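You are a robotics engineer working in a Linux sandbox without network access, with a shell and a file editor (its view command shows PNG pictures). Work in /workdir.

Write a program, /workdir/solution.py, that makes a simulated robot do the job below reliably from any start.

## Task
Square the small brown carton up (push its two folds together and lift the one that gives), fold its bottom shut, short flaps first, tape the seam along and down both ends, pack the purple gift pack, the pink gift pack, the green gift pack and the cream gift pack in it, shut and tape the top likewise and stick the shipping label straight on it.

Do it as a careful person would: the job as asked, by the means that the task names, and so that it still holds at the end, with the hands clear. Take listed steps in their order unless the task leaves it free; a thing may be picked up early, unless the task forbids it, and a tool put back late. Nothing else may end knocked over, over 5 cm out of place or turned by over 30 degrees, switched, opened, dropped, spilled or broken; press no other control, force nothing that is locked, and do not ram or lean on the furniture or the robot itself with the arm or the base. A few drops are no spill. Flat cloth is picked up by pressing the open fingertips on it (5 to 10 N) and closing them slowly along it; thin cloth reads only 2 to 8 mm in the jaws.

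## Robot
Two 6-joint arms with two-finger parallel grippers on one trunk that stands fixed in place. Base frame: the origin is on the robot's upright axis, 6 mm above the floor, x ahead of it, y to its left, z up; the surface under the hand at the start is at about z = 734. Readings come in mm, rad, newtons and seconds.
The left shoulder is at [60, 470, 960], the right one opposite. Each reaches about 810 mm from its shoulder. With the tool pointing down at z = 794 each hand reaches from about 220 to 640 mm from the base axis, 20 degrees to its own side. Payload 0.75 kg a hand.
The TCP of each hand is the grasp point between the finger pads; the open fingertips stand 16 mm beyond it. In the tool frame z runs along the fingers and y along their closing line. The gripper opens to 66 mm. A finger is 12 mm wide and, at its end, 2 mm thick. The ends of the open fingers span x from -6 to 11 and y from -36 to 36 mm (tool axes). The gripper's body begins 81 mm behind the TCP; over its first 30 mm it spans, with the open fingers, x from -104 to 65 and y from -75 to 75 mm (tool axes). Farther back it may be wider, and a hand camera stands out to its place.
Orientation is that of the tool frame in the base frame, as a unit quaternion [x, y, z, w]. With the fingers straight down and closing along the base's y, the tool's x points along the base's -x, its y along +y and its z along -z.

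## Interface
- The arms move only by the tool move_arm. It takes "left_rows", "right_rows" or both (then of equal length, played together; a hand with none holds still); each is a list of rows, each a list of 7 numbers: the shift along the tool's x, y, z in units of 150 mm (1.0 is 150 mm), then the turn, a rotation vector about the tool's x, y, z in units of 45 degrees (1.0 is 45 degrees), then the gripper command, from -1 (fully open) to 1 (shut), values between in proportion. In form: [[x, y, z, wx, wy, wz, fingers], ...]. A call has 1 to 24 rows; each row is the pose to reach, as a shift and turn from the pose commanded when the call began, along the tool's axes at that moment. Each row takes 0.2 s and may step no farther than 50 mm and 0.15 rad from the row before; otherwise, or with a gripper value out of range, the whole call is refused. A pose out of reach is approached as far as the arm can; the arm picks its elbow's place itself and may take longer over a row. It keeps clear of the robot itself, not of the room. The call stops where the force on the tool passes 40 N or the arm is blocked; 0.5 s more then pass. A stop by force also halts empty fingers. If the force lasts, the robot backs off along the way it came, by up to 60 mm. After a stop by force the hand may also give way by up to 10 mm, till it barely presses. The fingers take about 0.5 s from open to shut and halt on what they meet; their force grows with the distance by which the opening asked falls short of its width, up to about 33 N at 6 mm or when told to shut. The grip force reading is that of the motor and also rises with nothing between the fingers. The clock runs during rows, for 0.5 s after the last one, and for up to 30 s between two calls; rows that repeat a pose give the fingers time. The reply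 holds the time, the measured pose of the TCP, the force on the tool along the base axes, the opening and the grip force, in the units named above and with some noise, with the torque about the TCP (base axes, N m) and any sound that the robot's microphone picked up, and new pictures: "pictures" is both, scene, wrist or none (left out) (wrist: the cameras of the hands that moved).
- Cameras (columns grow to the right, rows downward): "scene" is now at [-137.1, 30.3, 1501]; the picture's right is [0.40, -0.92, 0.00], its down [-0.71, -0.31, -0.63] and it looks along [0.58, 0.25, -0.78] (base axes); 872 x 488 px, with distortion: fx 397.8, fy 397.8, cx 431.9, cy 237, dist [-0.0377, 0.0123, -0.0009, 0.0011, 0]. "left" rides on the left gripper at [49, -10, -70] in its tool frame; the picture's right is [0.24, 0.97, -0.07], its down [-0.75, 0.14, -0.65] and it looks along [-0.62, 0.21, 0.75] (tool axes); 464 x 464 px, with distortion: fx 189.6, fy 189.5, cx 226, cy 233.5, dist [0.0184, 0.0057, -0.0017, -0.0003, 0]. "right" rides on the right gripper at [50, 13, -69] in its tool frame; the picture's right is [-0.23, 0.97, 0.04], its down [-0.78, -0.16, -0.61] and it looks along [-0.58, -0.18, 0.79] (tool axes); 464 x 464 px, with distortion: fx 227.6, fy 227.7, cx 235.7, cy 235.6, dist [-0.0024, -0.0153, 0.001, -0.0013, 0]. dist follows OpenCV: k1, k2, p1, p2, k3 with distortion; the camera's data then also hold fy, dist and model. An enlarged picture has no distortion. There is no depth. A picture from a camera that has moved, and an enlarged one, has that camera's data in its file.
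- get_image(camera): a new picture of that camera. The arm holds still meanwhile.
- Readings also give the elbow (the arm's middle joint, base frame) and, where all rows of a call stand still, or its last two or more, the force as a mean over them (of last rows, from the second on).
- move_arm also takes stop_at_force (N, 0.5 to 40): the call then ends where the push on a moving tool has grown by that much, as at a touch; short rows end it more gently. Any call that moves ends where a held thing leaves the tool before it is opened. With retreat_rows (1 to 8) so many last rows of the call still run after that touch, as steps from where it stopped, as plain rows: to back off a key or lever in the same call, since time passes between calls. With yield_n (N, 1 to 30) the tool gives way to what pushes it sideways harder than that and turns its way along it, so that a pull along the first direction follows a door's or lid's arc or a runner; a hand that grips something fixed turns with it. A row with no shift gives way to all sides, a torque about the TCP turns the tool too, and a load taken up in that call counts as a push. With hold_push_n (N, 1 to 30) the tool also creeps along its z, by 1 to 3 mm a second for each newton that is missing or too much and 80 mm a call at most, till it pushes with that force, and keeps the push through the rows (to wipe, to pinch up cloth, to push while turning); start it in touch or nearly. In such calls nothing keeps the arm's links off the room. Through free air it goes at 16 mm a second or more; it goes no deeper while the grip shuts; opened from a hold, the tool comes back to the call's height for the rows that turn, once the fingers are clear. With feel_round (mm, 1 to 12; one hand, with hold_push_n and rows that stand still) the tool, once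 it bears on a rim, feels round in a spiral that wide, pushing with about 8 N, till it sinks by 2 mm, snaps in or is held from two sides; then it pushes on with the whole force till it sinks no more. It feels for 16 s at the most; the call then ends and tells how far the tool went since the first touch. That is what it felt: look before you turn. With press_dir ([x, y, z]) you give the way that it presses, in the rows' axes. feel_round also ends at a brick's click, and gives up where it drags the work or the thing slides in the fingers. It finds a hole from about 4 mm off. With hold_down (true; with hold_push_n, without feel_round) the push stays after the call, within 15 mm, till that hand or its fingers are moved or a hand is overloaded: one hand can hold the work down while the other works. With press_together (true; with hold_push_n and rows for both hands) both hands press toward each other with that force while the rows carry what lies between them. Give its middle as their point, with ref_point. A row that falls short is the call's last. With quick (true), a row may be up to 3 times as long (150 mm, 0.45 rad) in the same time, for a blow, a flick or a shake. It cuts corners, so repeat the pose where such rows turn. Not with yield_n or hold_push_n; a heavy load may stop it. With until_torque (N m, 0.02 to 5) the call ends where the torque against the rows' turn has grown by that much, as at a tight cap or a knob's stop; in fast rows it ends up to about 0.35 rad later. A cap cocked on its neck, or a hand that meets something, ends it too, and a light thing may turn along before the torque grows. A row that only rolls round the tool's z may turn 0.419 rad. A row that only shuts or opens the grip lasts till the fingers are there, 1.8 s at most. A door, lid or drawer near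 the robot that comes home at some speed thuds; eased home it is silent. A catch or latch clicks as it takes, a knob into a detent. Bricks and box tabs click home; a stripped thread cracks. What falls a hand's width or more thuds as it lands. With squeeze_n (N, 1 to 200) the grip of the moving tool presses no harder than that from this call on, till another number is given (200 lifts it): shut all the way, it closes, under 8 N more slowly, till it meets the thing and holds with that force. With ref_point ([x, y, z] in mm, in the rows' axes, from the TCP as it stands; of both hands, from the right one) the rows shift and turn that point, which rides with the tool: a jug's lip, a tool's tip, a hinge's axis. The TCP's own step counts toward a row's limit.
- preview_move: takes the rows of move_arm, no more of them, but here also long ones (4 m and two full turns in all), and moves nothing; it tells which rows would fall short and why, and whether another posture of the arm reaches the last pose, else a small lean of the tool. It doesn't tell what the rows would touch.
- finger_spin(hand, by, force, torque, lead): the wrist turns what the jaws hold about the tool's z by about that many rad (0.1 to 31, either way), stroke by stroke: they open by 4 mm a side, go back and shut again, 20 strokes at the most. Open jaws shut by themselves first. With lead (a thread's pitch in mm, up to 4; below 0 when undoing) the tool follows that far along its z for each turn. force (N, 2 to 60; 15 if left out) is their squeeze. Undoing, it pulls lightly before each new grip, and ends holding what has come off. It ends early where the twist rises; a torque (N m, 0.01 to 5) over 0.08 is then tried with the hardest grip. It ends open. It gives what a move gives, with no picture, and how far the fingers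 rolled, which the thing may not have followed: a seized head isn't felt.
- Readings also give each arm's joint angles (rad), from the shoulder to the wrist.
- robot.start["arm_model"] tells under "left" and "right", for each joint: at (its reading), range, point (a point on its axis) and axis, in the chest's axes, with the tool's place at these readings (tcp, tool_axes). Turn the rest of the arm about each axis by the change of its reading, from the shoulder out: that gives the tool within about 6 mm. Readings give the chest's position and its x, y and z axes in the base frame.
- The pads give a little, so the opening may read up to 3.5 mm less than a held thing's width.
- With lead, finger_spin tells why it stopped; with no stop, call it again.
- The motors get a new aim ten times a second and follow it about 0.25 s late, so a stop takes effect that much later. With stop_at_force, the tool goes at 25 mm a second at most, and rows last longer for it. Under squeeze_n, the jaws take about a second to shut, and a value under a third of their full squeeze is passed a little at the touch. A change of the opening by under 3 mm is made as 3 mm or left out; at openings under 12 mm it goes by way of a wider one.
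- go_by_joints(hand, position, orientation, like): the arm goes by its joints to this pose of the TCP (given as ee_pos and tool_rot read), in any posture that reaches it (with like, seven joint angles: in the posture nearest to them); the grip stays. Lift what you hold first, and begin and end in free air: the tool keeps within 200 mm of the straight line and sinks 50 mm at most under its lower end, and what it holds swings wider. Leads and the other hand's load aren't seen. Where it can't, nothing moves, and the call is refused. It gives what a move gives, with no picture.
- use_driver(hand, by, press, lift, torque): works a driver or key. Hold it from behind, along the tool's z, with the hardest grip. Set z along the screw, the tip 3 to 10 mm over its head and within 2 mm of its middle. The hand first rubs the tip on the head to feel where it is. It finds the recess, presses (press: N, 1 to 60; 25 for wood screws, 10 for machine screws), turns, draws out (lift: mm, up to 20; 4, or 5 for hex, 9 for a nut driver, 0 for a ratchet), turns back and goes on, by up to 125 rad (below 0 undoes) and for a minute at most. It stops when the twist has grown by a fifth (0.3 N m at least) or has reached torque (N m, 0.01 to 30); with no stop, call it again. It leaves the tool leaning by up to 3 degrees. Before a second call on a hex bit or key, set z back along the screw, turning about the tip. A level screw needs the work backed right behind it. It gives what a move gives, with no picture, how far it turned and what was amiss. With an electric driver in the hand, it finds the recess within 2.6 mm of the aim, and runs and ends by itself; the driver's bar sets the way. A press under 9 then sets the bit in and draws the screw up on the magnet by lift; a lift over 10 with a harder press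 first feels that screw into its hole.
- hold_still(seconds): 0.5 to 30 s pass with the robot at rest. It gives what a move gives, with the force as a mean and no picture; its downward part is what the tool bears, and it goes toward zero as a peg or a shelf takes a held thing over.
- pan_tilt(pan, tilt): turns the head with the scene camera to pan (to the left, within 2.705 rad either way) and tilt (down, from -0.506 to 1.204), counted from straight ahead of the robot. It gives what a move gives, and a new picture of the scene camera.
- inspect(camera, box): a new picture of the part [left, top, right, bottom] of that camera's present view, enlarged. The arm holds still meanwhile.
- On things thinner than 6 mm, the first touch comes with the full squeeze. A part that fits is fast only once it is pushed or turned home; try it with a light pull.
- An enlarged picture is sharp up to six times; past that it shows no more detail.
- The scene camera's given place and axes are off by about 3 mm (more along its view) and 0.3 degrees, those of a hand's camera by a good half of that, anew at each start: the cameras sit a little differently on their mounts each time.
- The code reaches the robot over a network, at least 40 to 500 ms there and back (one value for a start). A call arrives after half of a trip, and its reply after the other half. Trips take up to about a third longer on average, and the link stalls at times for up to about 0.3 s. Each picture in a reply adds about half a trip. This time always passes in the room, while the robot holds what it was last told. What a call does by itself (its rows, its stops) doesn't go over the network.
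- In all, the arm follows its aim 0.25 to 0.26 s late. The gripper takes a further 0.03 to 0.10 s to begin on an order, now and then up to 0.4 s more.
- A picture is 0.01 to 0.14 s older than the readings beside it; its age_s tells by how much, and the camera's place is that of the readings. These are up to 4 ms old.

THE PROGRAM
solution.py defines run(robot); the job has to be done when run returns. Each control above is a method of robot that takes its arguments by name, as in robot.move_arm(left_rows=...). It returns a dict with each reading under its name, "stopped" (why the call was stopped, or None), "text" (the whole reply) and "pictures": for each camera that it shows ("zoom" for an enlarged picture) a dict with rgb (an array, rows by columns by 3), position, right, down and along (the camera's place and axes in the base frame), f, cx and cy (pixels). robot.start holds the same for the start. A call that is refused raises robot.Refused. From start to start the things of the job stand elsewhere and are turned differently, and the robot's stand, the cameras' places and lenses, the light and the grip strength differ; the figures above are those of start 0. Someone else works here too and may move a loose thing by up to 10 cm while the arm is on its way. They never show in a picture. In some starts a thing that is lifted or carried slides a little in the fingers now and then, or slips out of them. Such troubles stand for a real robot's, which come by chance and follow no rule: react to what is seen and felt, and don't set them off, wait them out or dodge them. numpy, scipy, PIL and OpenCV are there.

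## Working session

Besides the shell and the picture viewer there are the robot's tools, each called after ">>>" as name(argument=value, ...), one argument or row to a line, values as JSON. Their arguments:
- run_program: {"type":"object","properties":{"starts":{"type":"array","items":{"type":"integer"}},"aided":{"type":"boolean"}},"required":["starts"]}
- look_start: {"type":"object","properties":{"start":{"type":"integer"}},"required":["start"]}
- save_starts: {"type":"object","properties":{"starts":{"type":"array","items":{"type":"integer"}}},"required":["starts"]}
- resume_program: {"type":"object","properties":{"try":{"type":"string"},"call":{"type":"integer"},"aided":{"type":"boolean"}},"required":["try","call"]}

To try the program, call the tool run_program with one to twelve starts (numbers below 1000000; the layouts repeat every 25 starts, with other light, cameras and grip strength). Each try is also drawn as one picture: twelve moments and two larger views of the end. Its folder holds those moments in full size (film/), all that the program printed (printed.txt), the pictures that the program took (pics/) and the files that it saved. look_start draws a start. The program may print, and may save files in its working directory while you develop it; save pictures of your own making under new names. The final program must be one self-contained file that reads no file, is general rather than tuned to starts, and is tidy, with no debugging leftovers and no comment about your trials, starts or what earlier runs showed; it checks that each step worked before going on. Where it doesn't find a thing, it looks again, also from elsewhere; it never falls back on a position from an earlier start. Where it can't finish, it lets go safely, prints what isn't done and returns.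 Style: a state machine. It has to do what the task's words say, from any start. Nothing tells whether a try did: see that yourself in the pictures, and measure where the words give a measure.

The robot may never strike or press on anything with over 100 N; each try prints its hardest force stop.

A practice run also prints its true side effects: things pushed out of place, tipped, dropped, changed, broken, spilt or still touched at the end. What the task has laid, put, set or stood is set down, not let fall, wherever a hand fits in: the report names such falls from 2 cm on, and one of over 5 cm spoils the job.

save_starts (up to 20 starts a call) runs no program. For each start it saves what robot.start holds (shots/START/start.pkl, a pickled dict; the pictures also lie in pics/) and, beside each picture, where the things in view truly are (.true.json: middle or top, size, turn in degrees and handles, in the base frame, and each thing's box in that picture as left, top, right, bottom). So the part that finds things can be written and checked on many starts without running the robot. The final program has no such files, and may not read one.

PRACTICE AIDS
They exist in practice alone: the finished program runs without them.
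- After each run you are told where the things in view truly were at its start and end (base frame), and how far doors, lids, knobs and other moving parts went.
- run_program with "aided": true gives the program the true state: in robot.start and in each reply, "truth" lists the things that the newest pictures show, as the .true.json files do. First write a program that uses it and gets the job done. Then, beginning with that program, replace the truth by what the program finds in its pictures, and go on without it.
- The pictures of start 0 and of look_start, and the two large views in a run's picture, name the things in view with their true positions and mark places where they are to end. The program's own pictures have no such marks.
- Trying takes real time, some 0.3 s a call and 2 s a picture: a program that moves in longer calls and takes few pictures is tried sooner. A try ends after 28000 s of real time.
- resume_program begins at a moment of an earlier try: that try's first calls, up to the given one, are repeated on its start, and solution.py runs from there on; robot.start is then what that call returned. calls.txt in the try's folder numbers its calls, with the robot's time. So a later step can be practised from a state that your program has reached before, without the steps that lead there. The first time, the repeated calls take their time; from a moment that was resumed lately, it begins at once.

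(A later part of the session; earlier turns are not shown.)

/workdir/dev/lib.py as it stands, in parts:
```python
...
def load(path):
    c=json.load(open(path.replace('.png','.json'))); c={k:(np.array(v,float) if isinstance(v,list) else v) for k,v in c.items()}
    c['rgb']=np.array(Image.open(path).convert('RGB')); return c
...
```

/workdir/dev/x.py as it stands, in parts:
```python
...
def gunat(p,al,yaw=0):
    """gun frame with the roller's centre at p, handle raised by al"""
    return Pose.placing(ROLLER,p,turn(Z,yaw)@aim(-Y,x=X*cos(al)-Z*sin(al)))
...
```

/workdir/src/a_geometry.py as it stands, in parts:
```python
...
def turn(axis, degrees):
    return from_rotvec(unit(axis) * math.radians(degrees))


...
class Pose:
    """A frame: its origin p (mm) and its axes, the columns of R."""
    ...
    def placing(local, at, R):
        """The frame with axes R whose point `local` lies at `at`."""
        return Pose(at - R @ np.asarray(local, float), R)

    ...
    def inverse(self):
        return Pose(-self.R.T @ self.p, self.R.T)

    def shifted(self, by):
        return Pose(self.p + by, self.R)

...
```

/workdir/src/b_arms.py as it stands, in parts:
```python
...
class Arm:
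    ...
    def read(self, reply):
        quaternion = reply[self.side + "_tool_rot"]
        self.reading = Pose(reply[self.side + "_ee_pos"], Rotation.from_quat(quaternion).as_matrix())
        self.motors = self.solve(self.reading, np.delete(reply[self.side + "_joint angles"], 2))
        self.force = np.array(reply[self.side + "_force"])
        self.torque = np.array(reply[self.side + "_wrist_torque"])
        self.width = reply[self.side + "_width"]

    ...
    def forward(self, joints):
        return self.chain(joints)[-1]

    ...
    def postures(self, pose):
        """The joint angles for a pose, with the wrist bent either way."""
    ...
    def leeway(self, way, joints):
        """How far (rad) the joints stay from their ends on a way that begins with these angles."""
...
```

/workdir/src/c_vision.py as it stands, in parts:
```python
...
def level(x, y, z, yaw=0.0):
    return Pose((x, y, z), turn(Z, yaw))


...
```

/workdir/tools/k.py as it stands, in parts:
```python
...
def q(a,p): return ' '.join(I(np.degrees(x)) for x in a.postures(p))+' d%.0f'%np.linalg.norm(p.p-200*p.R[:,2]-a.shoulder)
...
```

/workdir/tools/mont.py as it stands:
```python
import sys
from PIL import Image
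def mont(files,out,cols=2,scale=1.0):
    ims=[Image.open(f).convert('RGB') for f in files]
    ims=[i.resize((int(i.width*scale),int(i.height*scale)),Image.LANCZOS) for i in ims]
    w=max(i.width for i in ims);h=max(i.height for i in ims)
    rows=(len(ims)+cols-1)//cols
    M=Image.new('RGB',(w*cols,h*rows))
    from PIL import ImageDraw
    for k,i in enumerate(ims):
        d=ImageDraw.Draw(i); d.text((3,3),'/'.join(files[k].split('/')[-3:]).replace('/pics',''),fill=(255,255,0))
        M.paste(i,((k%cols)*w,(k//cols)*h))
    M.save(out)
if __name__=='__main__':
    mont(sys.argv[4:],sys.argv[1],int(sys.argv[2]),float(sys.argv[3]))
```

```bash
cd /workdir && cat src/c_vision.py src/d_carton.py; cat solution.py; cat tools/k.py; cat tools/o.sh tools/f.sh tools/v.sh
```

```text
# ---------------------------------------------------------------- seeing

def block(pose, size):
    """A cuboid, as the 3 x 4 matrix that maps the cube from -1 to 1 onto it."""
    return np.column_stack([pose.R * np.asarray(size) / 2, pose.p])


def level(x, y, z, yaw=0.0):
    return Pose((x, y, z), turn(Z, yaw))


class View:
    """A picture and the camera that took it."""

    OPPONENT = np.array([[0.33, 0.34, 0.33], [1.5, -1.5, 0.0], [0.5, 0.5, -1.0]], np.float32)

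    def __init__(self, picture, screens=()):
        axes = np.column_stack([picture["right"], picture["down"], picture["along"]])
        self.frame = Pose(picture["position"], axes)
        self.focal = vec(picture["f"], picture.get("fy", picture["f"]))
        self.centre = vec(picture["cx"], picture["cy"])
        self.dist = np.array(picture.get("dist", np.zeros(5)), float)
        self.tones = np.log(picture["rgb"].astype(np.float32) + 12) @ self.OPPONENT.T
        self.size = vec(*self.tones.shape[1::-1])
        self.screens = list(screens)

    def pixels(self, points):
        seen = self.frame.inverse() @ points
        x, y = (np.clip(seen[..., k] / np.maximum(seen[..., 2], 1.0), -1.6, 1.6) for k in (0, 1))
        k1, k2, p1, p2, k3 = self.dist
        r = x * x + y * y
        gain = 1 + r * (k1 + r * (k2 + r * k3))
        bent = [x * gain + 2 * p1 * x * y + p2 * (r + 2 * x * x), y * gain + 2 * p2 * x * y + p1 * (r + 2 * y * y)]
        return np.stack(bent, -1) * self.focal + self.centre

    def holds(self, pixels):
        return np.all((pixels > 4) & (pixels < self.size - 5), axis=-1)

    def scale(self, points):
        """Pixels to a millimetre at these points."""
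        return self.focal[0] / np.maximum((points - self.frame.p) @ self.frame.R[:, 2], 1.0)

    def at(self, pixels, image=None):
        image = self.tones if image is None else image
        flat = pixels.reshape(-1, 2).astype(np.float32)
        padded = np.resize(flat, (len(flat) // 1024 + 1, 1024, 2))
        values = cv2.remap(image, padded, None, cv2.INTER_LINEAR, borderMode=cv2.BORDER_REPLICATE)
        return values.reshape(-1, 3)[:len(flat)].reshape(*pixels.shape[:-1], 3)

    def sees(self, points, blocks=()):
        """Which points lie in the picture with nothing in front of them."""
        free = self.holds(self.pixels(points))
        for solid in [*blocks, *self.screens]:
            back = np.linalg.inv(solid[:, :3]).T
            bound = 1 - 0.4 / np.linalg.norm(solid[:, :3], axis=0)
            start, ray = (points - solid[:, 3]) @ back, (self.frame.p - points) @ back + 1e-9
            ends = np.stack([(-bound - start) / ray, (bound - start) / ray])
            free &= np.maximum(ends.min(0).max(-1), 0) > np.minimum(ends.max(0).min(-1), 1)
        return free

    def strips(self, segments, count):
        """Pixels along each segment, and the step of one millimetre across it."""
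        ends = self.pixels(segments)
        run = ends[..., 1, :] - ends[..., 0, :] + 1e-6
        parts = (np.arange(count)[:, None] + 0.5) / count
        across = unit(run)[..., ::-1] * (1, -1) * self.scale(segments.mean(-2))[..., None]
        return ends[..., :1, :] + parts * run[..., None, :], across

    def contrast(self, segments, blurred, width):
        """From 0 to 1: how plainly the picture has an edge along each segment."""
        along, across = self.strips(segments, 3)
        side = width * across[..., None, :]
        step = np.linalg.norm((self.at(along + side, blurred) - self.at(along - side, blurred)).mean(-2), axis=-1)
        return step / (step + 0.12) * self.holds(along[..., 1, :])

    def edges(self, segments, reach):
        """For each segment the edge within `reach` mm: its pixel, the way across it and its strength."""
        along, across = self.strips(segments, 16)
        offsets = np.linspace(-1, 1, 41) * (reach + 2 / np.linalg.norm(across, axis=-1, keepdims=True))
        profile = self.at(along[:, None] + offsets[:, :, None, None] * across[:, None, None]).mean(2)
        slope = np.linalg.norm(ndimage.gaussian_filter1d(profile, 2.0, axis=1, order=1, mode="nearest"), axis=-1)
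        best = (slope * np.exp(-np.linspace(-1, 1, 41) ** 2)).argmax(1)
        rows = np.arange(len(best))
        for _ in range(4):
            near = np.clip(best[:, None] + (-1, 0, 1), 0, 40)
            best = near[rows, slope[rows[:, None], near].argmax(1)]
        step = 7 * slope[rows, best]
        return along.mean(1) + offsets[rows, best, None] * across, across, step ** 2 / (step ** 2 + 0.05 ** 2)


class Outline:
    """The pieces of some cuboids' edges that a view shows."""

    def __init__(self, view, blocks, piece=24.0):
        owners, ends = [], []
        for index, solid in enumerate(blocks):
            for axis, half in enumerate(np.linalg.norm(solid[:, :3], axis=0)):
                cuts = np.linspace(-1, 1, round(2 * half / piece) + 1)
                for a, b in zip(cuts, cuts[1:]):
                    for corner in ((-1, -1), (-1, 1), (1, -1), (1, 1)):
                        owners.append(index)
                        ends.append([[*np.roll((end, *corner), axis), 1] for end in (a, b)])
        self.owners, self.ends = np.array(owners), np.array(ends)
        segments = self.of(blocks)
        seen = view.sees(segments.mean(1), blocks)
        sight = unit(segments.mean(1) - view.frame.p)
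        seen &= np.abs((unit(segments[:, 1] - segments[:, 0]) * sight).sum(1)) < 0.95
        self.owners, self.ends = self.owners[seen], self.ends[seen]

    def of(self, blocks):
        return np.einsum("kij,kej->kei", np.array(blocks)[self.owners], self.ends)


def search(view, builds, shifts, step):
    """Score each list of cuboids at each shift by how well its edges lie on the picture's."""
    middle = builds[0][0][:, 3] + shifts.mean(0)
    blurred = cv2.GaussianBlur(view.tones, (0, 0), max(0.6, 0.35 * step * view.scale(middle)))
    scores = []
    for blocks in builds:
        segments = Outline(view, blocks, 40.0).of(blocks)
        scores.append(view.contrast(segments + shifts[:, None, None], blurred, 0.7 * step).sum(1) / (len(segments) + 4))
    return np.array(scores)


def grid(reach_x, reach_y, step):
    xs, ys = (np.arange(-round(r / step), round(r / step) + 1) * step for r in (reach_x, reach_y))
    return np.array([(x, y, 0.0) for x in xs for y in ys])


def fit(views, build, guess, spread, reaches=(7.0, 4.0, 2.0, 1.2)):
    """Adjust the numbers that `build` turns into cuboids till their edges lie on those of the pictures.

    Gives the numbers and, for each cuboid, the share of its edges that were found."""
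    numbers = guess = np.array(guess, float)
    for reach in reaches:
        blocks = build(numbers)
        outlines = [(view, Outline(view, blocks)) for view in views]
        found = [(view, line, *view.edges(line.of(blocks), reach)) for view, line in outlines if len(line.owners)]
        if not found:
            return numbers, np.zeros(len(blocks))
        weights = np.concatenate([f[4] for f in found])

        def misses(trial):
            built = build(trial)
            return np.concatenate([((view.pixels(line.of(built)).mean(1) - spot) * across).sum(1) / (across ** 2).sum(1)
                                   for view, line, spot, across, _ in found])

        def costs(trial):
            miss = misses(trial) / (0.35 * reach)
            return np.r_[np.sign(miss) * np.sqrt(weights * np.log1p(miss ** 2)), (trial - guess) / spread]

        numbers = least_squares(costs, numbers, x_scale=spread, max_nfev=8).x
    owners = np.concatenate([f[1].owners for f in found])
    met = weights * (np.abs(misses(numbers)) < 1.0)
    return numbers, np.bincount(owners, met, len(blocks)) / (np.bincount(owners, minlength=len(blocks)) + 1)


class Carton:
    """The carton's shape. Its frame lies amid the walls, y along the long ones, z toward the upper flaps."""

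    LONG, SHORT, CARD, FLAP, SLOT = 240.0, 170.0, 3.5, 86.0, 6.0
    HINGE = {"left": 47.0, "right": 47.0, "front": 50.5, "back": 50.5}

    @staticmethod
    def hinge(frame, side, corner=90.0):
        """The frame of an upper flap's crease: x along it, y inward, z up."""
        across = vec(sin(corner), -cos(corner), 0)
        sign = 1 if side in ("right", "front") else -1
        if side in ("left", "right"):
            middle, inward = -sign * Y * Carton.LONG / 2, sign * np.cross(Z, across)
        else:
            middle, inward = -sign * across * Carton.SHORT / 2, sign * X
        axes = np.column_stack([np.cross(inward, Z), inward, Z])
        return frame @ Pose(middle - inward * Carton.CARD / 2 + Z * Carton.HINGE[side], axes)

    @staticmethod
    def blocks(frame, corner=90.0, upper=(0, 0, 0, 0), lower=0.0):
        """Four walls, four upper flaps and four lower flaps, each in the order of HINGE."""
        walls, uppers, lowers = [], [], []
        for (side, height), fold in zip(Carton.HINGE.items(), upper):
            crease = Carton.hinge(frame, side, corner)
            width = Carton.SHORT if side in ("left", "right") else Carton.LONG
            size = (width - Carton.SLOT, Carton.CARD, Carton.FLAP)
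            out = Pose(Z * Carton.FLAP / 2)
            walls.append(block(crease @ Pose(-Z * height), (width, Carton.CARD, 2 * height)))
            uppers.append(block(crease @ Pose(R=turn(X, -fold)) @ out, size))
            lowers.append(block(crease @ Pose(-2 * Z * height, turn(X, 180 + lower)) @ out, size))
        return walls + uppers + lowers

    @staticmethod
    def lying(x, y, table, yaw, corner):
        """The frame of the carton as it lies on its front wall, whose middle is at x, y."""
        middle = vec(sin(corner), -cos(corner), 0) * Carton.SHORT / 2 + X * Carton.CARD
        return level(x, y, table, yaw) @ Pose(R=aim(-X, y=Y)) @ Pose(middle)

import sys; sys.path.insert(0,'/workdir/dev')
from x import *
def f(s):
    L,R=s.left,s.right; s.call('pan_tilt',pan=-.35,tilt=.87); D=aim(-Z,y=Y)
    def gun():
        s.call('get_image',camera='scene'); return s.T['red tape gun']
    s.move({R:Pose((250,-600,1100),D)})
    for tilt,a0,c0 in((2,-38,-12),(10,-33,-18),(10,-33,-22),(10,-33,-8)):
        t=gun(); K=Pose(t['centre'],turn(Z,t['yaw']))
        H=Pose.placing((2,0,16),(a0,-20,c0),aim(-Z*cos(tilt)+X*sin(tilt),y=Y)); g=K@H
        s.move({R:[g.shifted(Z*110)]},grip=G(50)); s.move({R:g},mm=15,squeeze_n=200); s.settle({R:g}); s.fingers(R,SHUT)
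        r=s.call('hold_still',seconds=.5); print(tilt,a0,c0,r.get('right_finger_force'),R.width,end=' : ')
        R.load=4; s.move({R:g.shifted(Z*40)},mm=8); print(gun()['tilt'],end=' ')
        s.move({R:[g.shifted(Z*120),g.shifted(Z*35)]},mm=20); print(gun()['tilt'],end=' | ')
        for n in(24,20,16,12):
            s.fingers(R,SHUT,squeeze_n=n); r=s.call('hold_still',seconds=1); t=gun(); print(r.get('right_finger_force'),t['tilt'],end=' | ')
            if t['tilt']>7 or R.width<5: break
        print(); s.move({R:g},mm=8); R.load=0; s.fingers(R,G(50),squeeze_n=200); s.move({R:[g.shifted(Z*110),Pose((250,-600,1000),D)]})
run=dev(f)
import sys; sys.path.insert(0,'/workdir/dev')
from x import *
st=pickle.load(open('/workdir/shots/1/start.pkl','rb')); L,R=Arm('left',st),Arm('right',st)
def q(a,p): return ' '.join(I(np.degrees(x)) for x in a.postures(p))+' d%.0f'%np.linalg.norm(p.p-200*p.R[:,2]-a.shoulder)
def jac(a,q):
    P=a.forward(q); J=[]
    for j in range(6):
        Q=a.forward(q+np.eye(6)[j]*1e-5); J.append(np.r_[(Q.p-P.p)/1000,rotvec(Q.R@P.R.T)]/1e-5)
    return np.array(J).T
def states(run,a=0,b=9999):
    log=pickle.load(open(glob.glob(f'/workdir/runs/{run}*/log.pkl')[0],'rb'))
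    return [(k,pickle.loads(v)) for k,v in sorted(log.items()) if a<=k<=b]
#!/bin/bash
cd /workdir; R=${R:-$(ls -d runs/*_start* | tail -1)}
if [ "$1" = q ]; then cat $R/out.txt; else sed 's/ q\[[^]]*\]//g' $R/out.txt; fi | sed 's/ [a-z][bt]f=-\?[0-3]\b//g' | sed "s/ [bl]w=[0-9]*//g"
#!/bin/bash
# f.sh from to : calls of the newest run
cd /workdir; R=${R:-$(ls -d runs/*_start* | tail -1)}
awk -v a=$1 -v b=$2 '/^#/{n=substr($1,2)+0} n>=a&&n<=b' $R/full.txt | grep -v -E 'inspect|get_image' | sed 's/ q\[[^]]*\]//g;s/ move_arm//;s/ t=[0-9.]*//;s/ w6[0-9.]*//g;s/(the readings.*//' | cut -c1-150
#!/bin/bash
# v.sh cols scale [glob...]  montage of the newest run's own pictures
cd /workdir; R=${R:-$(ls -d runs/*_start* | tail -1)}; c=$1; sc=$2; shift; shift
if [ $# = 0 ]; then f=$(ls $R/my/*.png); else f=""; for a in "$@"; do f="$f $(ls $R/my/$a*.png)"; done; fi
rm -f v/a.png; python3 tools/mont.py v/a.png $c $sc $f
```

```bash
cd /workdir && sed -n 158,245p dev/x.py
```

```text
    s.move({R:[K1@G,K2@G]},mm=15); s.show('',R); s.snap(mid+Z*200,250)
    s.move({R:K2.shifted(-Z*65)@G},mm=8); s.fingers(R,OPEN); s.move({R:R.pose.shifted(-u*90+Z*30)},mm=10); s.snap(mid+Z*140,250); s.m['F']=K2.shifted(-Z*63),29
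def squeeze(s,tl=18,tr=12,probe=True):
    L,R=s.left,s.right
    t,_=state(s); c=vec(*t['centre']); c[2]=735.6; u=-turn(Z,t['yaw'])@X; v=np.cross(u,Z)
    c=c-v*20; A=c+120*u; C=c-290*u
    def PL(p,t=tl): return Pose.placing((2,-2,16),p,aim(-Z*cos(t)-u*sin(t),y=u))
    def PR(p,t=tr): return Pose.placing((2,2,16),p,aim(-Z*cos(t)+u*sin(t),y=u))
    pl=A+u*8; pr=C-u*8
    s.move({L:[PL(pl+Z*70),PL(pl+Z*12)],R:[PR(pr+Z*70),PR(pr+Z*12)]},grip=SHUT)
    s.touch(L,-Z*30); s.touch(R,-Z*30)
    pl=L.pose@(2,-2,16); zr=(R.pose@(2,2,16))[2]
    s.play({L:[L.command.shifted(-Z*4)]})
    pr[2]=zr+2.5
    s.move({R:[PR(pr),PR(pr+u*16)]},mm=5)
    for k in range(14):
        P=(L.force-R.force)@u/2
        if P>10: break
        s.play({R:[R.command.shifted(u*3)]})
    h=(R.pose@(2,2,16))[2]-zr; o=[]; C0=R.pose@(2,2,16); l0=L.command
    A=A+u*((L.pose@(2,-2,16)-A)@u); B=A-240*u
    s.play({R:[R.command.shifted(Z*z+u*z*.3) for z in (8,16,22,26)]})
    for k in range(10):
        P=(L.force-R.force)@u/2; t,th=state(s); o.append(f"P{P:.0f}:{th:.0f}/t{t['tilt']}")
        if th>3.5 or P>28: break
        if not s.play({L:[L.command.shifted(-u*2.5)],R:[R.command.shifted(u*2.5)]}): break
    print((tl,tr),'z %.1f %.1f'%(pl[2],zr),'hl %.1f hr %.1f'%((L.pose@(2,-2,16))[2]-pl[2],h),*o)
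    if probe or th<3.5:
        s.move({R:R.pose.shifted(-Z*12-u*5)},mm=5); s.move({L:[PL(pl+Z*5),PL(pl+Z*70)],R:[PR(pr),PR(pr+Z*70)]},mm=15); return False
    e=lambda th:-u*cos(th)+Z*sin(th)
    B=C0+170*u; r=169
    for t in (10,18,27,36,45,54,63):
        s.play({R:R.commands([PR(B+r*e(t))]),L:[L.command.toward(l0,.5)]}); f=R.force@e(t); r+=np.clip((f-9)/3,-3,4); print(t,'%.0f %.0f'%(f,r),end=' | ')
    s.snap(B+Z*60); top=B+r*e(56)
    s.move({R:[PR(B+(r-d)*e(t),17) for t,d in ((74,4),(86,14),(99,22))],L:[PL(pl-Z*3,tl+k) for k in (2,5,8)]},mm=15); s.show(); s.snap(B+Z*60)
    s.move({R:[PR(B+155*e(75)),PR(B+165*e(55)),PR(B+170*e(40)),PR(B+174*e(25)),PR(B+175*e(25)-u*40+Z*10),PR(B+175*e(25)-u*50+Z*80)]},mm=20); s.move({L:[L.pose.shifted(Z*100+u*30),L.pose.shifted(Z*300+u*100)]}); s.snap(B+Z*60)
    return state(s)[1]>22
def stand(s):
    L,R=s.left,s.right
    t,th=state(s); c=vec(*t['centre']); c[2]=735.6+3.5; u=-turn(Z,t['yaw'])@X; v=np.cross(u,Z)
    if type(s.robot).__name__=='Fake': th=29
    A=c+120*u; C=c-120*u+170*(-u*cos(th)+Z*sin(th)); z=unit(A-C); n=np.cross(v,z)
    def fork(p,sl): return Pose.placing(TIP,p-v*20,aim((u*cos(sl)-Z*sin(sl))*cos(20)+v*sin(20),y=u*sin(sl)+Z*cos(sl)))
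    zz=u*cos(20)-Z*sin(20)
    s.move({R:[fork(C-z*50+Z*35,30),fork(C+z*30+Z*10,28),fork(A-zz*368,20)]},mm=15,grip=OPEN); s.fingers(R,SHUT); s.show('',R); s.snap(c)
    K=Pose(A-zz*205,aim(-v,y=zz)); G=K.inverse()@R.pose
    mid=A-u*205; K1=Pose(mid+Z*200,aim(-v,y=u)); K2=Pose(mid+Z*200,aim(Z,y=u))
    s.move({R:[K1@G,K2@G]},mm=15); s.show('',R); s.snap(mid+Z*200,250)
    s.move({R:K2.shifted(-Z*68)@G},mm=8); s.fingers(R,OPEN); s.move({R:R.pose.shifted(-u*90+Z*30)},mm=10); s.snap(mid+Z*140,250); s.m['F']=K2.shifted(-Z*63),29
def padp(W,ph,w,along,sg,t=0,lean=0,r=57):
    Rm=turn(X,-t)@aim(-Z*cos(lean)+X*sin(lean),x=X*sg)
    return W@Pose.placing((0,sg*max(w,4)/2,16),X*along+r*(Y*sin(ph)+Z*cos(ph))+1.75*(-Y*cos(ph)+Z*sin(ph)),Rm)
G=lambda w:1-w/33
def shorts2(s,F,th=91,deep=95):
    L,R=s.left,s.right
    W={a:Carton.hinge(F,a.side,th) for a in(L,R)}; sg={L:1,R:-1}
    P=lambda ph,w,r=57:{a:padp(W[a],ph,w,-10*sg[a],sg[a],-min(ph,90)/3,-sg[a]*ph/12,r) for a in W}
    s.move(P(0,40),ease=G(40),mm=3)
    s.move(many([P(q,40) for q in np.linspace(10,deep,9)]),mm=8); s.snap(F.p)
    s.move(many([P(70,40),P(45,40),P(30,40,130)]))
def strad(F,a,ph,gam,w,lam=38,r=48,s0=54,back=0):
    k=1 if a.side=='left' else -1
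    z=vec(0,-k*sin(lam),-cos(lam)); Rm=turn(Y,-gam)@aim(z,x=Y*k)
    sy=-np.sign(Rm[0,1])
    return F@Pose.placing((5,sy*w/2,16+back),vec(85-s0,k*(120-r*sin(ph)+3.5*cos(ph)),47+r*cos(ph)+3.5*sin(ph)),Rm)
def strad(F,a,ph,gam,w,lam=52,r=48,s0=54,back=0,d=1):
    k=1 if a.side=='left' else -1
    z=vec(0,-k*sin(lam),-cos(lam)); Rm=turn(Y,d*gam)@aim(z,x=Y*k)
    sy=d*np.sign(Rm[0,1])
    return F@Pose.placing((5,sy*w/2,16+back),vec(d*(s0-85),k*(120-r*sin(ph)+3.5*cos(ph)),47+r*cos(ph)+3.5*sin(ph)),Rm)
def trap(s):
    L,R=s.left,s.right; F,th=frame(s); M=F.p
    P=lambda *x,**k:{a:strad(F,a,*x,s0=56,**k) for a in(L,R)}
    s.move({L:L.pose.shifted(Y*80),R:R.pose.shifted(-Y*80)},grip=OPEN)
    for a in(L,R): s.begin(a,[P(30,0,66,back=90)[a],P(96,0,66)[a],P(96,55,30)[a]])
    s.move(P(35,0,66),mm=15)
    s.move(many([P(p,0,66) for p in(50,65,80,97)]),mm=6)
    s.move(many([P(97,g,66,52+g/8) for g in(15,30,45,56)]),mm=6,rad=.06); s.show(); s.snap(M)
    s.move(P(97,56,30,59),ease=G(30),mm=2,rad=.06); s.show(); s.snap(M)
    s.move(P(88,50,66,59),ease=OPEN,mm=5,rad=.06)
    s.move({a:[p.shifted(Y*k*60+Z*15),p.shifted(Y*k*110+Z*60)] for (a,p),k in zip(P(88,50,66,59).items(),(1,-1))},mm=15); s.snap(M)
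def quarter(s,M):
    L,R=s.left,s.right; F,th=frame(s); F1=Pose(M,turn(Z,90))
    def grip(F,r,k): return padp(Carton.hinge(F,'back',th),0,0,30,k,0,-30,r)
    ways=[[grip(F,130,k),grip(F,50,k),grip(F.toward(F1,.5),52,k),grip(F1,50,k),grip(F1,130,k)] for k in(1,-1)]
    s.move({L:L.pose.shifted(Z*90),R:R.pose.shifted(-Y*150)}); w=s.begin(L,*ways); s.move({L:w[1]},grip=G(40),mm=15); s.fingers(L,SHUT); s.show('',L); assert 1<L.width<5
    s.move({L:w[2:4]},mm=12,rad=.08); s.snap(M); s.fingers(L,G(40)); s.move({L:w[4]}); s.snap(M); s.m['F']=F1,th
def upright(F):
```

```bash
cd /workdir && cat tools/dry.py; ls runs/054_start1 runs/054_start1/my | head -80; cat runs/054_start1/out.txt | cut -c1-220; nproc; df -h /workdir | tail -1
```

```text
"""kinematic dry run of solution.py (dev scripts): catches python errors and reach problems"""
import sys,os,re,pickle,json,glob,tempfile,importlib.util
sys.path.insert(0,'/workdir/dev'); import h; from h import *
src=open('/workdir/solution.py').read()
m=re.search(r"dev\(\w+,\('(\d+)',(\d+)\)",src); start=int(sys.argv[1]) if len(sys.argv)>1 else 1
st=pickle.load(open(f'/workdir/shots/{start}/start.pkl','rb')); truth=json.load(open(f'/workdir/shots/{start}/pics/000_scene.true.json'))['things']
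class Fake:
    class Refused(Exception): pass
    def __init__(s):
        s.start=dict(st,truth=truth); s.a={k:Arm(k,st) for k in('left','right')}; s.truth=truth; s.n=0
        if m:
            d=pickle.loads(pickle.load(open(glob.glob(f'/workdir/runs/{m[1]}*/log.pkl')[0],'rb'))[int(m[2])]); s.a=d['arms']; s.truth=d['new']; s.start['truth']=[]; s.n=int(m[2])
    def rep(s,pic=None):
        s.n+=1; r=dict(stopped=None,text='time_s',pictures={},truth=s.truth,time_s=0)
        for k,a in s.a.items():
            r.update({k+'_ee_pos':a.command.p,k+'_tool_rot':Rotation.from_matrix(a.command.R).as_quat(),k+'_joint angles':np.insert(a.motors,2,0),k+'_force':[0,0,0],k+'_width':a.width,k+'_wrist_torque':[0,0,0]})
        if pic: r['pictures'][pic]=st['pictures']['scene']
        return r
    def move_arm(s,**k):
        for n,a in s.a.items():
            c=a.command; bad=None
            for row in k.get(n+'_rows',[]):
                a.command=c@Pose(np.array(row[:3])*150,from_rotvec(np.array(row[3:6])*math.pi/4)); q=a.solve(a.command,a.motors)
                if min((q-a.LOW).min(),(a.HIGH-q).min())<0 or np.abs(q-a.motors).max()>.9: bad=q
                a.motors=q; a.width=max(3,33-33*row[6])
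            if bad is not None: print(f'DRY #{s.n+1} {n} limit {I(np.degrees(bad))}',file=sys.__stdout__)
        return s.rep()
    def go_by_joints(s,hand,position,orientation,like=None):
        a=s.a[hand]; a.command=Pose(position,Rotation.from_quat(orientation).as_matrix()); a.motors=a.solve(a.command,a.motors if like is None else np.delete(like,2)); return s.rep()
    def hold_still(s,**k): return s.rep()
    def pan_tilt(s,**k): return s.rep('scene')
    def get_image(s,camera): return s.rep(camera)
    def inspect(s,**k): return s.rep('zoom')
os.chdir(tempfile.mkdtemp()); g={}; exec(compile(src,'solution.py','exec'),g); g['run'](Fake())
sys.stdout=sys.__stdout__; o=open('out.txt').read()
print(o[o.index('Traceback'):] if 'Traceback' in o else 'dry ok')
if os.environ.get('V'): print('\n'.join(l for l in o.split('\n') if 'TRUTH' not in l))
import shutil; shutil.rmtree(os.getcwd())
runs/054_start1:
calls.txt
film
film.png
full.txt
log.pkl
my
out.txt
pics
printed.txt
solution.py

runs/054_start1/my:
059_zoom.json
059_zoom.png
061_zoom.json
061_zoom.png
063_zoom.json
063_zoom.png
065_zoom.json
065_zoom.png
073_zoom.json
073_zoom.png
078_zoom.json
078_zoom.png
081_zoom.json
081_zoom.png
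085_zoom.json
085_zoom.png
088_zoom.json
088_zoom.png
090_zoom.json
090_zoom.png
091_scene.json
091_scene.png
097_zoom.json
097_zoom.png
#59 TRUTH [ [291,16,872] yaw -89.0 tilt 90] bbf=-0 bw=92 fbf=0 lbf=99 ltf=-0 lw=88 rbf=100 rtf=0 rw=88
#60  l p[398,83,909] e[-2,-1,-3] F[-4,2,2] w0.0 q[51,22,91,-8,46,59] | r p[397,-62,910] e[-2,1,-2] F[-4,-4,2] w0.0 q[53,25,86,-8,49,58]
#61 TRUTH [ [289,17,872] yaw -89.0 tilt 90] bbf=-0 bw=92 fbf=0 lbf=116 ltf=-0 lw=88 rbf=121 rtf=0 rw=88
#62  l p[396,110,884] e[-3,-4,-2] F[-2,-1,2] w0.0 q[55,29,85,-23,63,65] | r p[395,-88,887] e[-3,5,1] F[1,5,4] w0.0 q[57,31,81,-23,64,63]
#63 TRUTH [ [289,15,873] yaw -89.0 tilt 90] bbf=-0 btf=-1 bw=94 lbf=162 ltf=-0 lw=86 rbf=160 rtf=0 rw=86
#65 TRUTH [ [290,12,872] yaw -90.0 tilt 90] bbf=-0 bw=92 fbf=0 lbf=97 ltf=-0 lw=88 rbf=98 rtf=0 rw=88
#69  l p[464,43,981] e[1,0,-25] F[3,-2,0] w2.6 q[39,35,58,24,69,-56]
#73 TRUTH [ [400,-140,872] yaw 0.0 tilt 90] bbf=0 btf=0 bw=92 fbf=0 ftf=1 lbf=94 lw=88 rbf=95 rw=88
#77  l p[411,45,950] e[4,9,-19] F[0,7,0] w65.9 q[35,24,100,84,46,-23] | r p[411,-151,946] e[4,-8,-17] F[0,-9,1] w65.5 q[22,17,113,81,56,-31]
#78 TRUTH [ [403,-137,872] yaw 0.0 tilt 90] bbf=24 btf=1 bw=92 fbf=22 ftf=-0 lbf=94 lw=88 rbf=94 rw=88
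#80  l p[412,19,927] e[7,3,8] F[3,4,11] w65.9 q[46,32,73,23,56,37] | r p[413,-127,922] e[8,-6,2] F[4,-4,13] w65.9 q[36,19,96,29,50,21]
#81 TRUTH [ [402,-134,872] yaw 0.0 tilt 90] bbf=84 btf=3 bw=92 fbf=90 ftf=-0 lbf=94 lw=88 rbf=94 rw=88
#85 TRUTH [ [402,-132,872] yaw 0.0 tilt 90] bbf=46 bw=92 fbf=90 ftf=-2 lbf=94 lw=88 rbf=93 rtf=0 rw=88
#87  l p[409,-59,929] e[6,-3,-2] F[0,1,17] w65.9 q[45,38,83,91,40,68] | r p[413,-125,921] e[8,-3,2] F[4,-3,15] w65.9 q[36,19,96,29,50,20]
#88 TRUTH [ [402,-132,872] yaw 0.0 tilt 90] bbf=89 btf=4 bw=92 fbf=90 ftf=-2 lbf=94 lw=88 rbf=93 rw=88
#90 TRUTH [ [402,-139,872] yaw 0.0 tilt 90] bbf=90 btf=-1 bw=92 fbf=90 ftf=3 lbf=94 lw=88 rbf=93 rw=88
#94  r p[408,-462,769] e[0,-1,0] F[-1,0,1] w21.8 q[1,23,123,0,33,-3]
#96  r p[457,-203,1144] e[9,1,-28] F[9,-1,-4] w21.8 q[10,10,98,91,79,43]
#96  roller[518,-200,974] al 61 FR[9,-1,-4] e[9,1,-28] w21.8 FL[-2,1,22]
#97 TRUTH [ [402,-140,872] yaw 0.0 tilt 90] bbf=90 bw=92 fbf=90 ftf=4 lbf=94 lw=88 rbf=93 rw=88
2
/dev/vda        252G  2.8G   79G   4% /
```

View /workdir/start0/pics/000_scene.png

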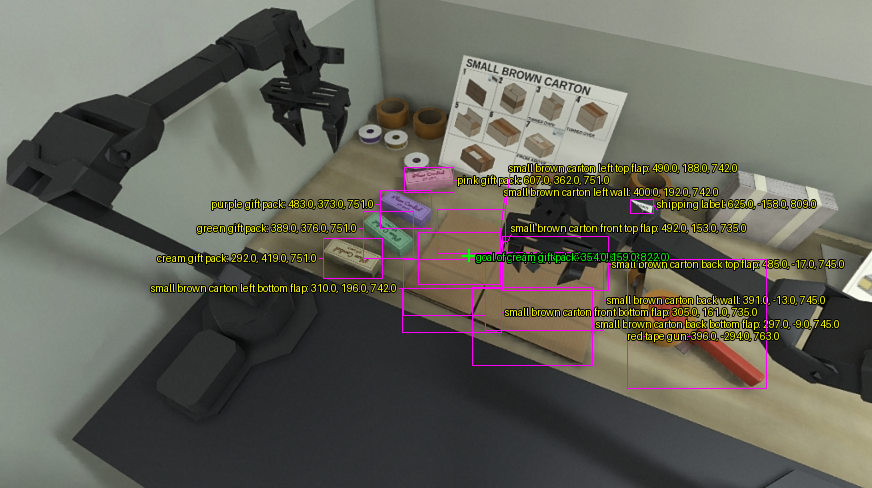

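```bash
cd /workdir && R=runs/054_start1 tools/v.sh 2 0.8 081 088 090 097; ls runs | tail -22 | tr '\n' ' '
```

```text
043_start1 044_start1 044_start4 045_start1 046_start1 047_start1 048_start1 049_start1 050_start1 051_start1 052_start1 053_start1 054_start1 055_start1 056_start1 057_start1 058_start1 059_start0 059_start2 059_start3 059_start5 059_start7 
```

View /workdir/v/a.png

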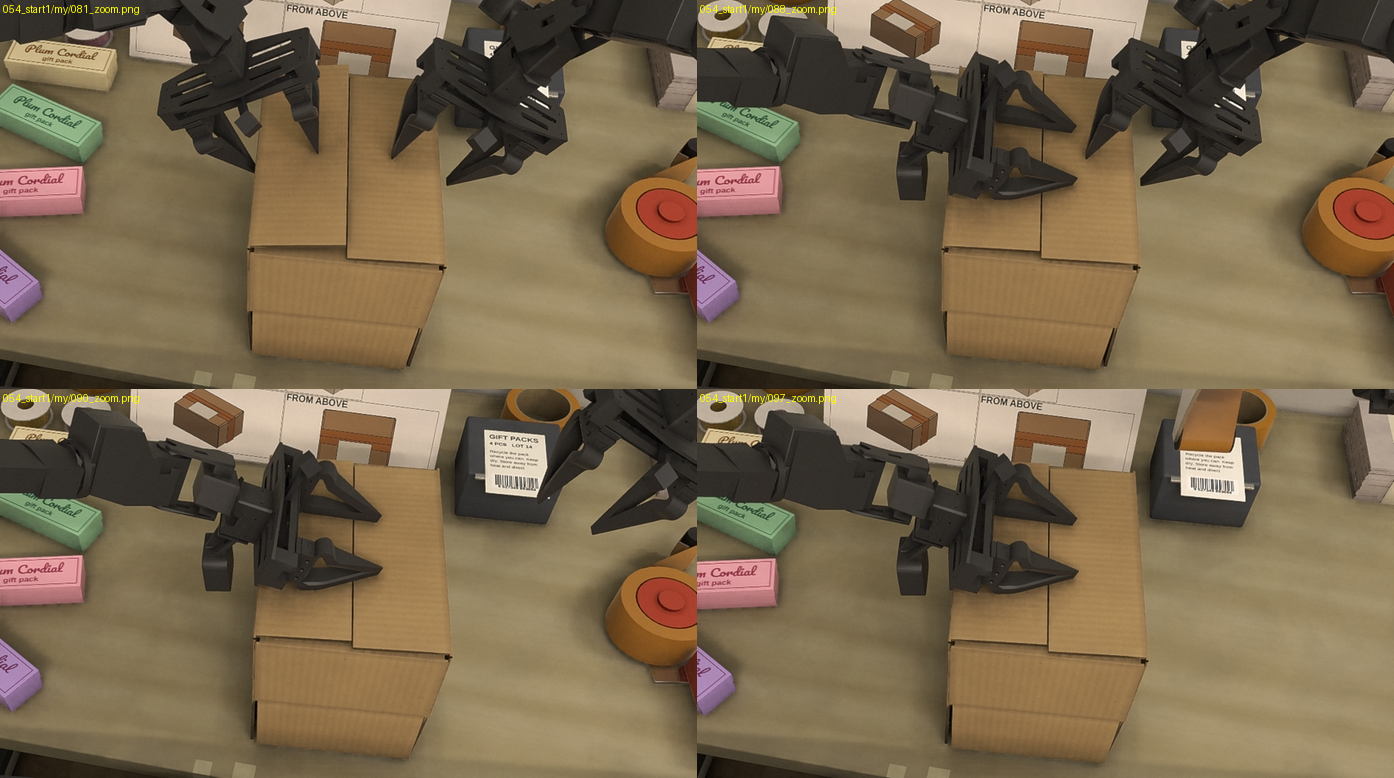

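```bash
cd /workdir && cat > /tmp/k1.py <<'E'
exec(open('/workdir/tools/k.py').read())
H=Pose.placing((2,0,16),(-35,-20,-16),aim(-Z*cos(42)+X*sin(42),y=Y))
for k in range(12):
    T={t['name']:t for t in json.load(open(f'/workdir/shots/{k}/pics/000_scene.true.json'))['things']}
    if 'red tape gun' not in T: continue
    t=T['red tape gun']; K=Pose(t['centre'],turn(Z,t['yaw'])); g=K@H
    print(k,I(K.p),t['yaw'],'|',q(R,g),'|',q(R,g.shifted(Z*60)).split()[0],q(R,g.shifted(Z*150)).split()[0],q(R,g.shifted(Z*280)).split()[0])
for yaw,c in((24,(400,-45)),):
    S=level(*c,924,yaw)
    for p in((150,-110,30,62),(160,0,30,62),(160,0,-58,62),(135,0,-58,62),(135,0,0,58),(123,0,12,50),(60,0,12,45),(0,0,12,45),(-60,0,12,45),(-123,0,12,45),(-135,0,-58,45),(-150,0,-58,70),(-190,0,-58,70),(-190,0,40,60)):
        g=S@gunat(vec(*p[:3]),p[3])@H; print(p,I(g.p),q(R,g),'r%.0f'%np.linalg.norm((g.p-R.shoulder)[:2]))
E
python3 /tmp/k1.py
```

```text
0 [396,-294,763] 60.0 | [3,27,138,106,36,-159] [3,27,138,-74,-36,21] d269 | [3,14,139,89,34,-138] [3,-3,136,62,40,-105] [3,-16,121,42,58,-75]
1 [443,-438,765] 4.0 | [0,24,150,175,36,-179] [0,24,150,-5,-36,1] d213 | [0,7,151,172,21,-176] [0,-13,147,29,6,-32] [0,-28,130,5,36,-7]
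2 [402,-305,760] 57.0 | [1,28,139,109,36,-161] [1,28,139,-71,-36,19] d267 | [1,14,140,92,34,-140] [1,-3,136,63,38,-105] [1,-16,122,42,56,-74]
3 [481,-341,770] 18.0 | [12,26,139,171,27,-176] [12,26,139,-9,-27,4] d267 | [12,12,140,164,14,-169] [12,-4,135,30,8,-34] [12,-17,120,7,35,-10]
4 [354,-353,773] 61.0 | [-12,23,146,94,40,-163] [-12,23,146,-86,-40,17] d234 | [-12,8,146,77,41,-141] [-12,-10,142,56,51,-111] [-12,-23,125,43,70,-85]
10 [430,-260,773] -1.0 | [45,26,137,-115,32,156] [45,26,137,65,-32,-24] d275 | [45,13,138,-94,29,133] [45,-3,133,-61,33,94] [45,-15,118,-38,52,63]
11 [392,-271,774] -13.0 | [55,25,138,-92,38,154] [55,25,138,88,-38,-26] d271 | [55,12,139,-77,40,134] [55,-4,134,-57,48,107] [55,-16,118,-43,66,82]
(150, -110, 30, 62) [524,-107,1132] [23,34,41,49,82,80] [23,34,41,-131,-82,-100] d586 r589
(160, 0, 30, 62) [489,-3,1132] [35,45,21,43,80,94] [35,45,21,-137,-80,-86] d604 r634
(160, 0, -58, 62) [489,-3,1044] [35,37,53,48,63,76] [35,37,53,-132,-63,-104] d566 r634
(135, 0, -58, 62) [466,-13,1044] [36,31,64,50,60,73] [36,31,64,-130,-60,-107] d544 r611
(135, 0, 0, 58) [455,-18,1097] [36,26,63,48,60,75] [36,26,63,-132,-60,-105] d546 r600
(123, 0, 12, 50) [422,-32,1097] [38,16,81,54,50,61] [38,16,81,-126,-50,-119] d497 r568
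(60, 0, 12, 45) [352,-63,1088] [41,1,104,63,40,48] [41,1,104,-117,-40,-132] d418 r501
(0, 0, 12, 45) [297,-88,1088] [45,-10,116,64,36,48] [45,-10,116,-116,-36,-132] d371 r450
(-60, 0, 12, 45) [243,-112,1088] [50,-20,126,61,32,53] [50,-20,126,-119,-32,-127] d328 r402
(-123, 0, 12, 45) [185,-138,1088] [58,-32,134,51,27,68] [58,-32,134,-129,-27,-112] d291 r355
(-135, 0, -58, 45) [174,-143,1018] [60,-28,146,84,19,33] [60,-28,146,-96,-19,-147] d234 r347
(-150, 0, -58, 70) [229,-118,1051] [47,-14,121,53,49,76] [47,-14,121,-127,-49,-104] d348 r390
(-190, 0, -58, 70) [192,-135,1051] [50,-21,127,51,46,79] [50,-21,127,-129,-46,-101] d320 r360
(-190, 0, 40, 60) [163,-147,1140] [57,-32,120,36,48,96] [57,-32,120,-144,-48,-84] d351 r339
```

```bash
cd /workdir && cat > /tmp/k2.py <<'E'
exec(open('/workdir/tools/k.py').read())
H=Pose.placing((2,0,16),(-35,-20,-16),aim(-Z*cos(42)+X*sin(42),y=Y))
pts=np.array([(a,b,c) for a,b in((154,-61),(-153,-30),(37,63),(130,-20)) for c in(-28,28)])
S=level(400,-45,924,24)
ready=gunat(vec(560,-290,1000),50,5)@H; print(q(R,ready))
qr=R.postures(ready)[0]
for x,y,yaw in((396,-294,60),(443,-438,4),(481,-341,18),(354,-353,61),(430,-260,-1),(392,-271,-13),(360,-430,-18),(360,-430,60),(480,-260,60),(480,-430,-18),(400,-350,25),(380,-420,15)):
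    K=level(x,y,765,yaw); g=K@H
    for up in(120,):
        way=[g.shifted(Z*up),g]
        for q0 in R.postures(way[0]):
            lw=R.leeway(way,q0)
            Ks=[R.forward(q0+(qr-q0)*t)@H.inverse() for t in np.linspace(0,1,21)]
            print((x,y,yaw),I(np.degrees(q0)),'lee %.2f'%lw,'cz min %.2f'%min(k.R[2,2] for k in Ks),'low %.0f'%min((k@pts)[:,2].min() for k in Ks),'ymax %.0f'%max((k@pts)[:,1].max() for k in Ks))
E
python3 /tmp/k2.py
```

```text
[3,-5,96,56,66,57] [3,-5,96,-124,-66,-123] d449
(396, -294, 60) [3,2,137,69,37,-114] lee 0.28 cz min -0.00 low 857 ymax -191
(396, -294, 60) [3,2,137,-111,-37,66] lee 0.67 cz min 0.00 low 857 ymax -191
(443, -438, 4) [0,-7,149,141,4,-144] lee -0.08 cz min -0.00 low 857 ymax -251
(443, -438, 4) [0,-7,149,-39,-4,36] lee 0.44 cz min -0.00 low 857 ymax -261
(481, -341, 18) [12,2,138,106,4,-111] lee -0.03 cz min -0.00 low 857 ymax -229
(481, -341, 18) [12,2,138,-74,-4,69] lee 0.07 cz min 0.00 low 857 ymax -261
(354, -353, 61) [-12,-4,144,64,46,-122] lee 0.16 cz min -0.00 low 857 ymax -248
(354, -353, 61) [-12,-4,144,-116,-46,58] lee 0.54 cz min 0.00 low 857 ymax -248
(430, -260, -1) [45,3,136,-74,30,109] lee 0.28 cz min -0.00 low 815 ymax -198
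(430, -260, -1) [45,3,136,106,-30,-71] lee 0.66 cz min -0.00 low 857 ymax -153
(392, -271, -13) [55,2,137,-64,43,118] lee 0.31 cz min -0.00 low 795 ymax -218
(392, -271, -13) [55,2,137,116,-43,-62] lee 0.68 cz min -0.00 low 857 ymax -152
(360, -430, -18) [31,-20,160,-75,32,114] lee -0.20 cz min 0.00 low 813 ymax -261
(360, -430, -18) [31,-20,160,105,-32,-66] lee 0.25 cz min -0.00 low 857 ymax -237
(360, -430, 60) [-29,1,138,55,55,-127] lee 0.27 cz min -0.00 low 857 ymax -261
(360, -430, 60) [-29,1,138,-125,-55,53] lee 0.65 cz min 0.00 low 857 ymax -261
(480, -260, 60) [8,14,119,64,36,-102] lee 0.64 cz min -0.00 low 857 ymax -157
(480, -260, 60) [8,14,119,-116,-36,78] lee 0.64 cz min 0.00 low 857 ymax -157
(480, -430, -18) [17,0,139,-81,23,108] lee 0.17 cz min -0.00 low 826 ymax -261
(480, -430, -18) [17,0,139,99,-23,-72] lee 0.58 cz min -0.00 low 857 ymax -254
(400, -350, 25) [8,-11,152,102,11,-115] lee -0.07 cz min -0.00 low 857 ymax -234
(400, -350, 25) [8,-11,152,-78,-11,65] lee 0.29 cz min 0.00 low 857 ymax -261
(380, -420, 15) [-6,-18,159,95,14,-110] lee -0.13 cz min -0.00 low 857 ymax -261
(380, -420, 15) [-6,-18,159,-85,-14,70] lee 0.25 cz min 0.00 low 857 ymax -261
```

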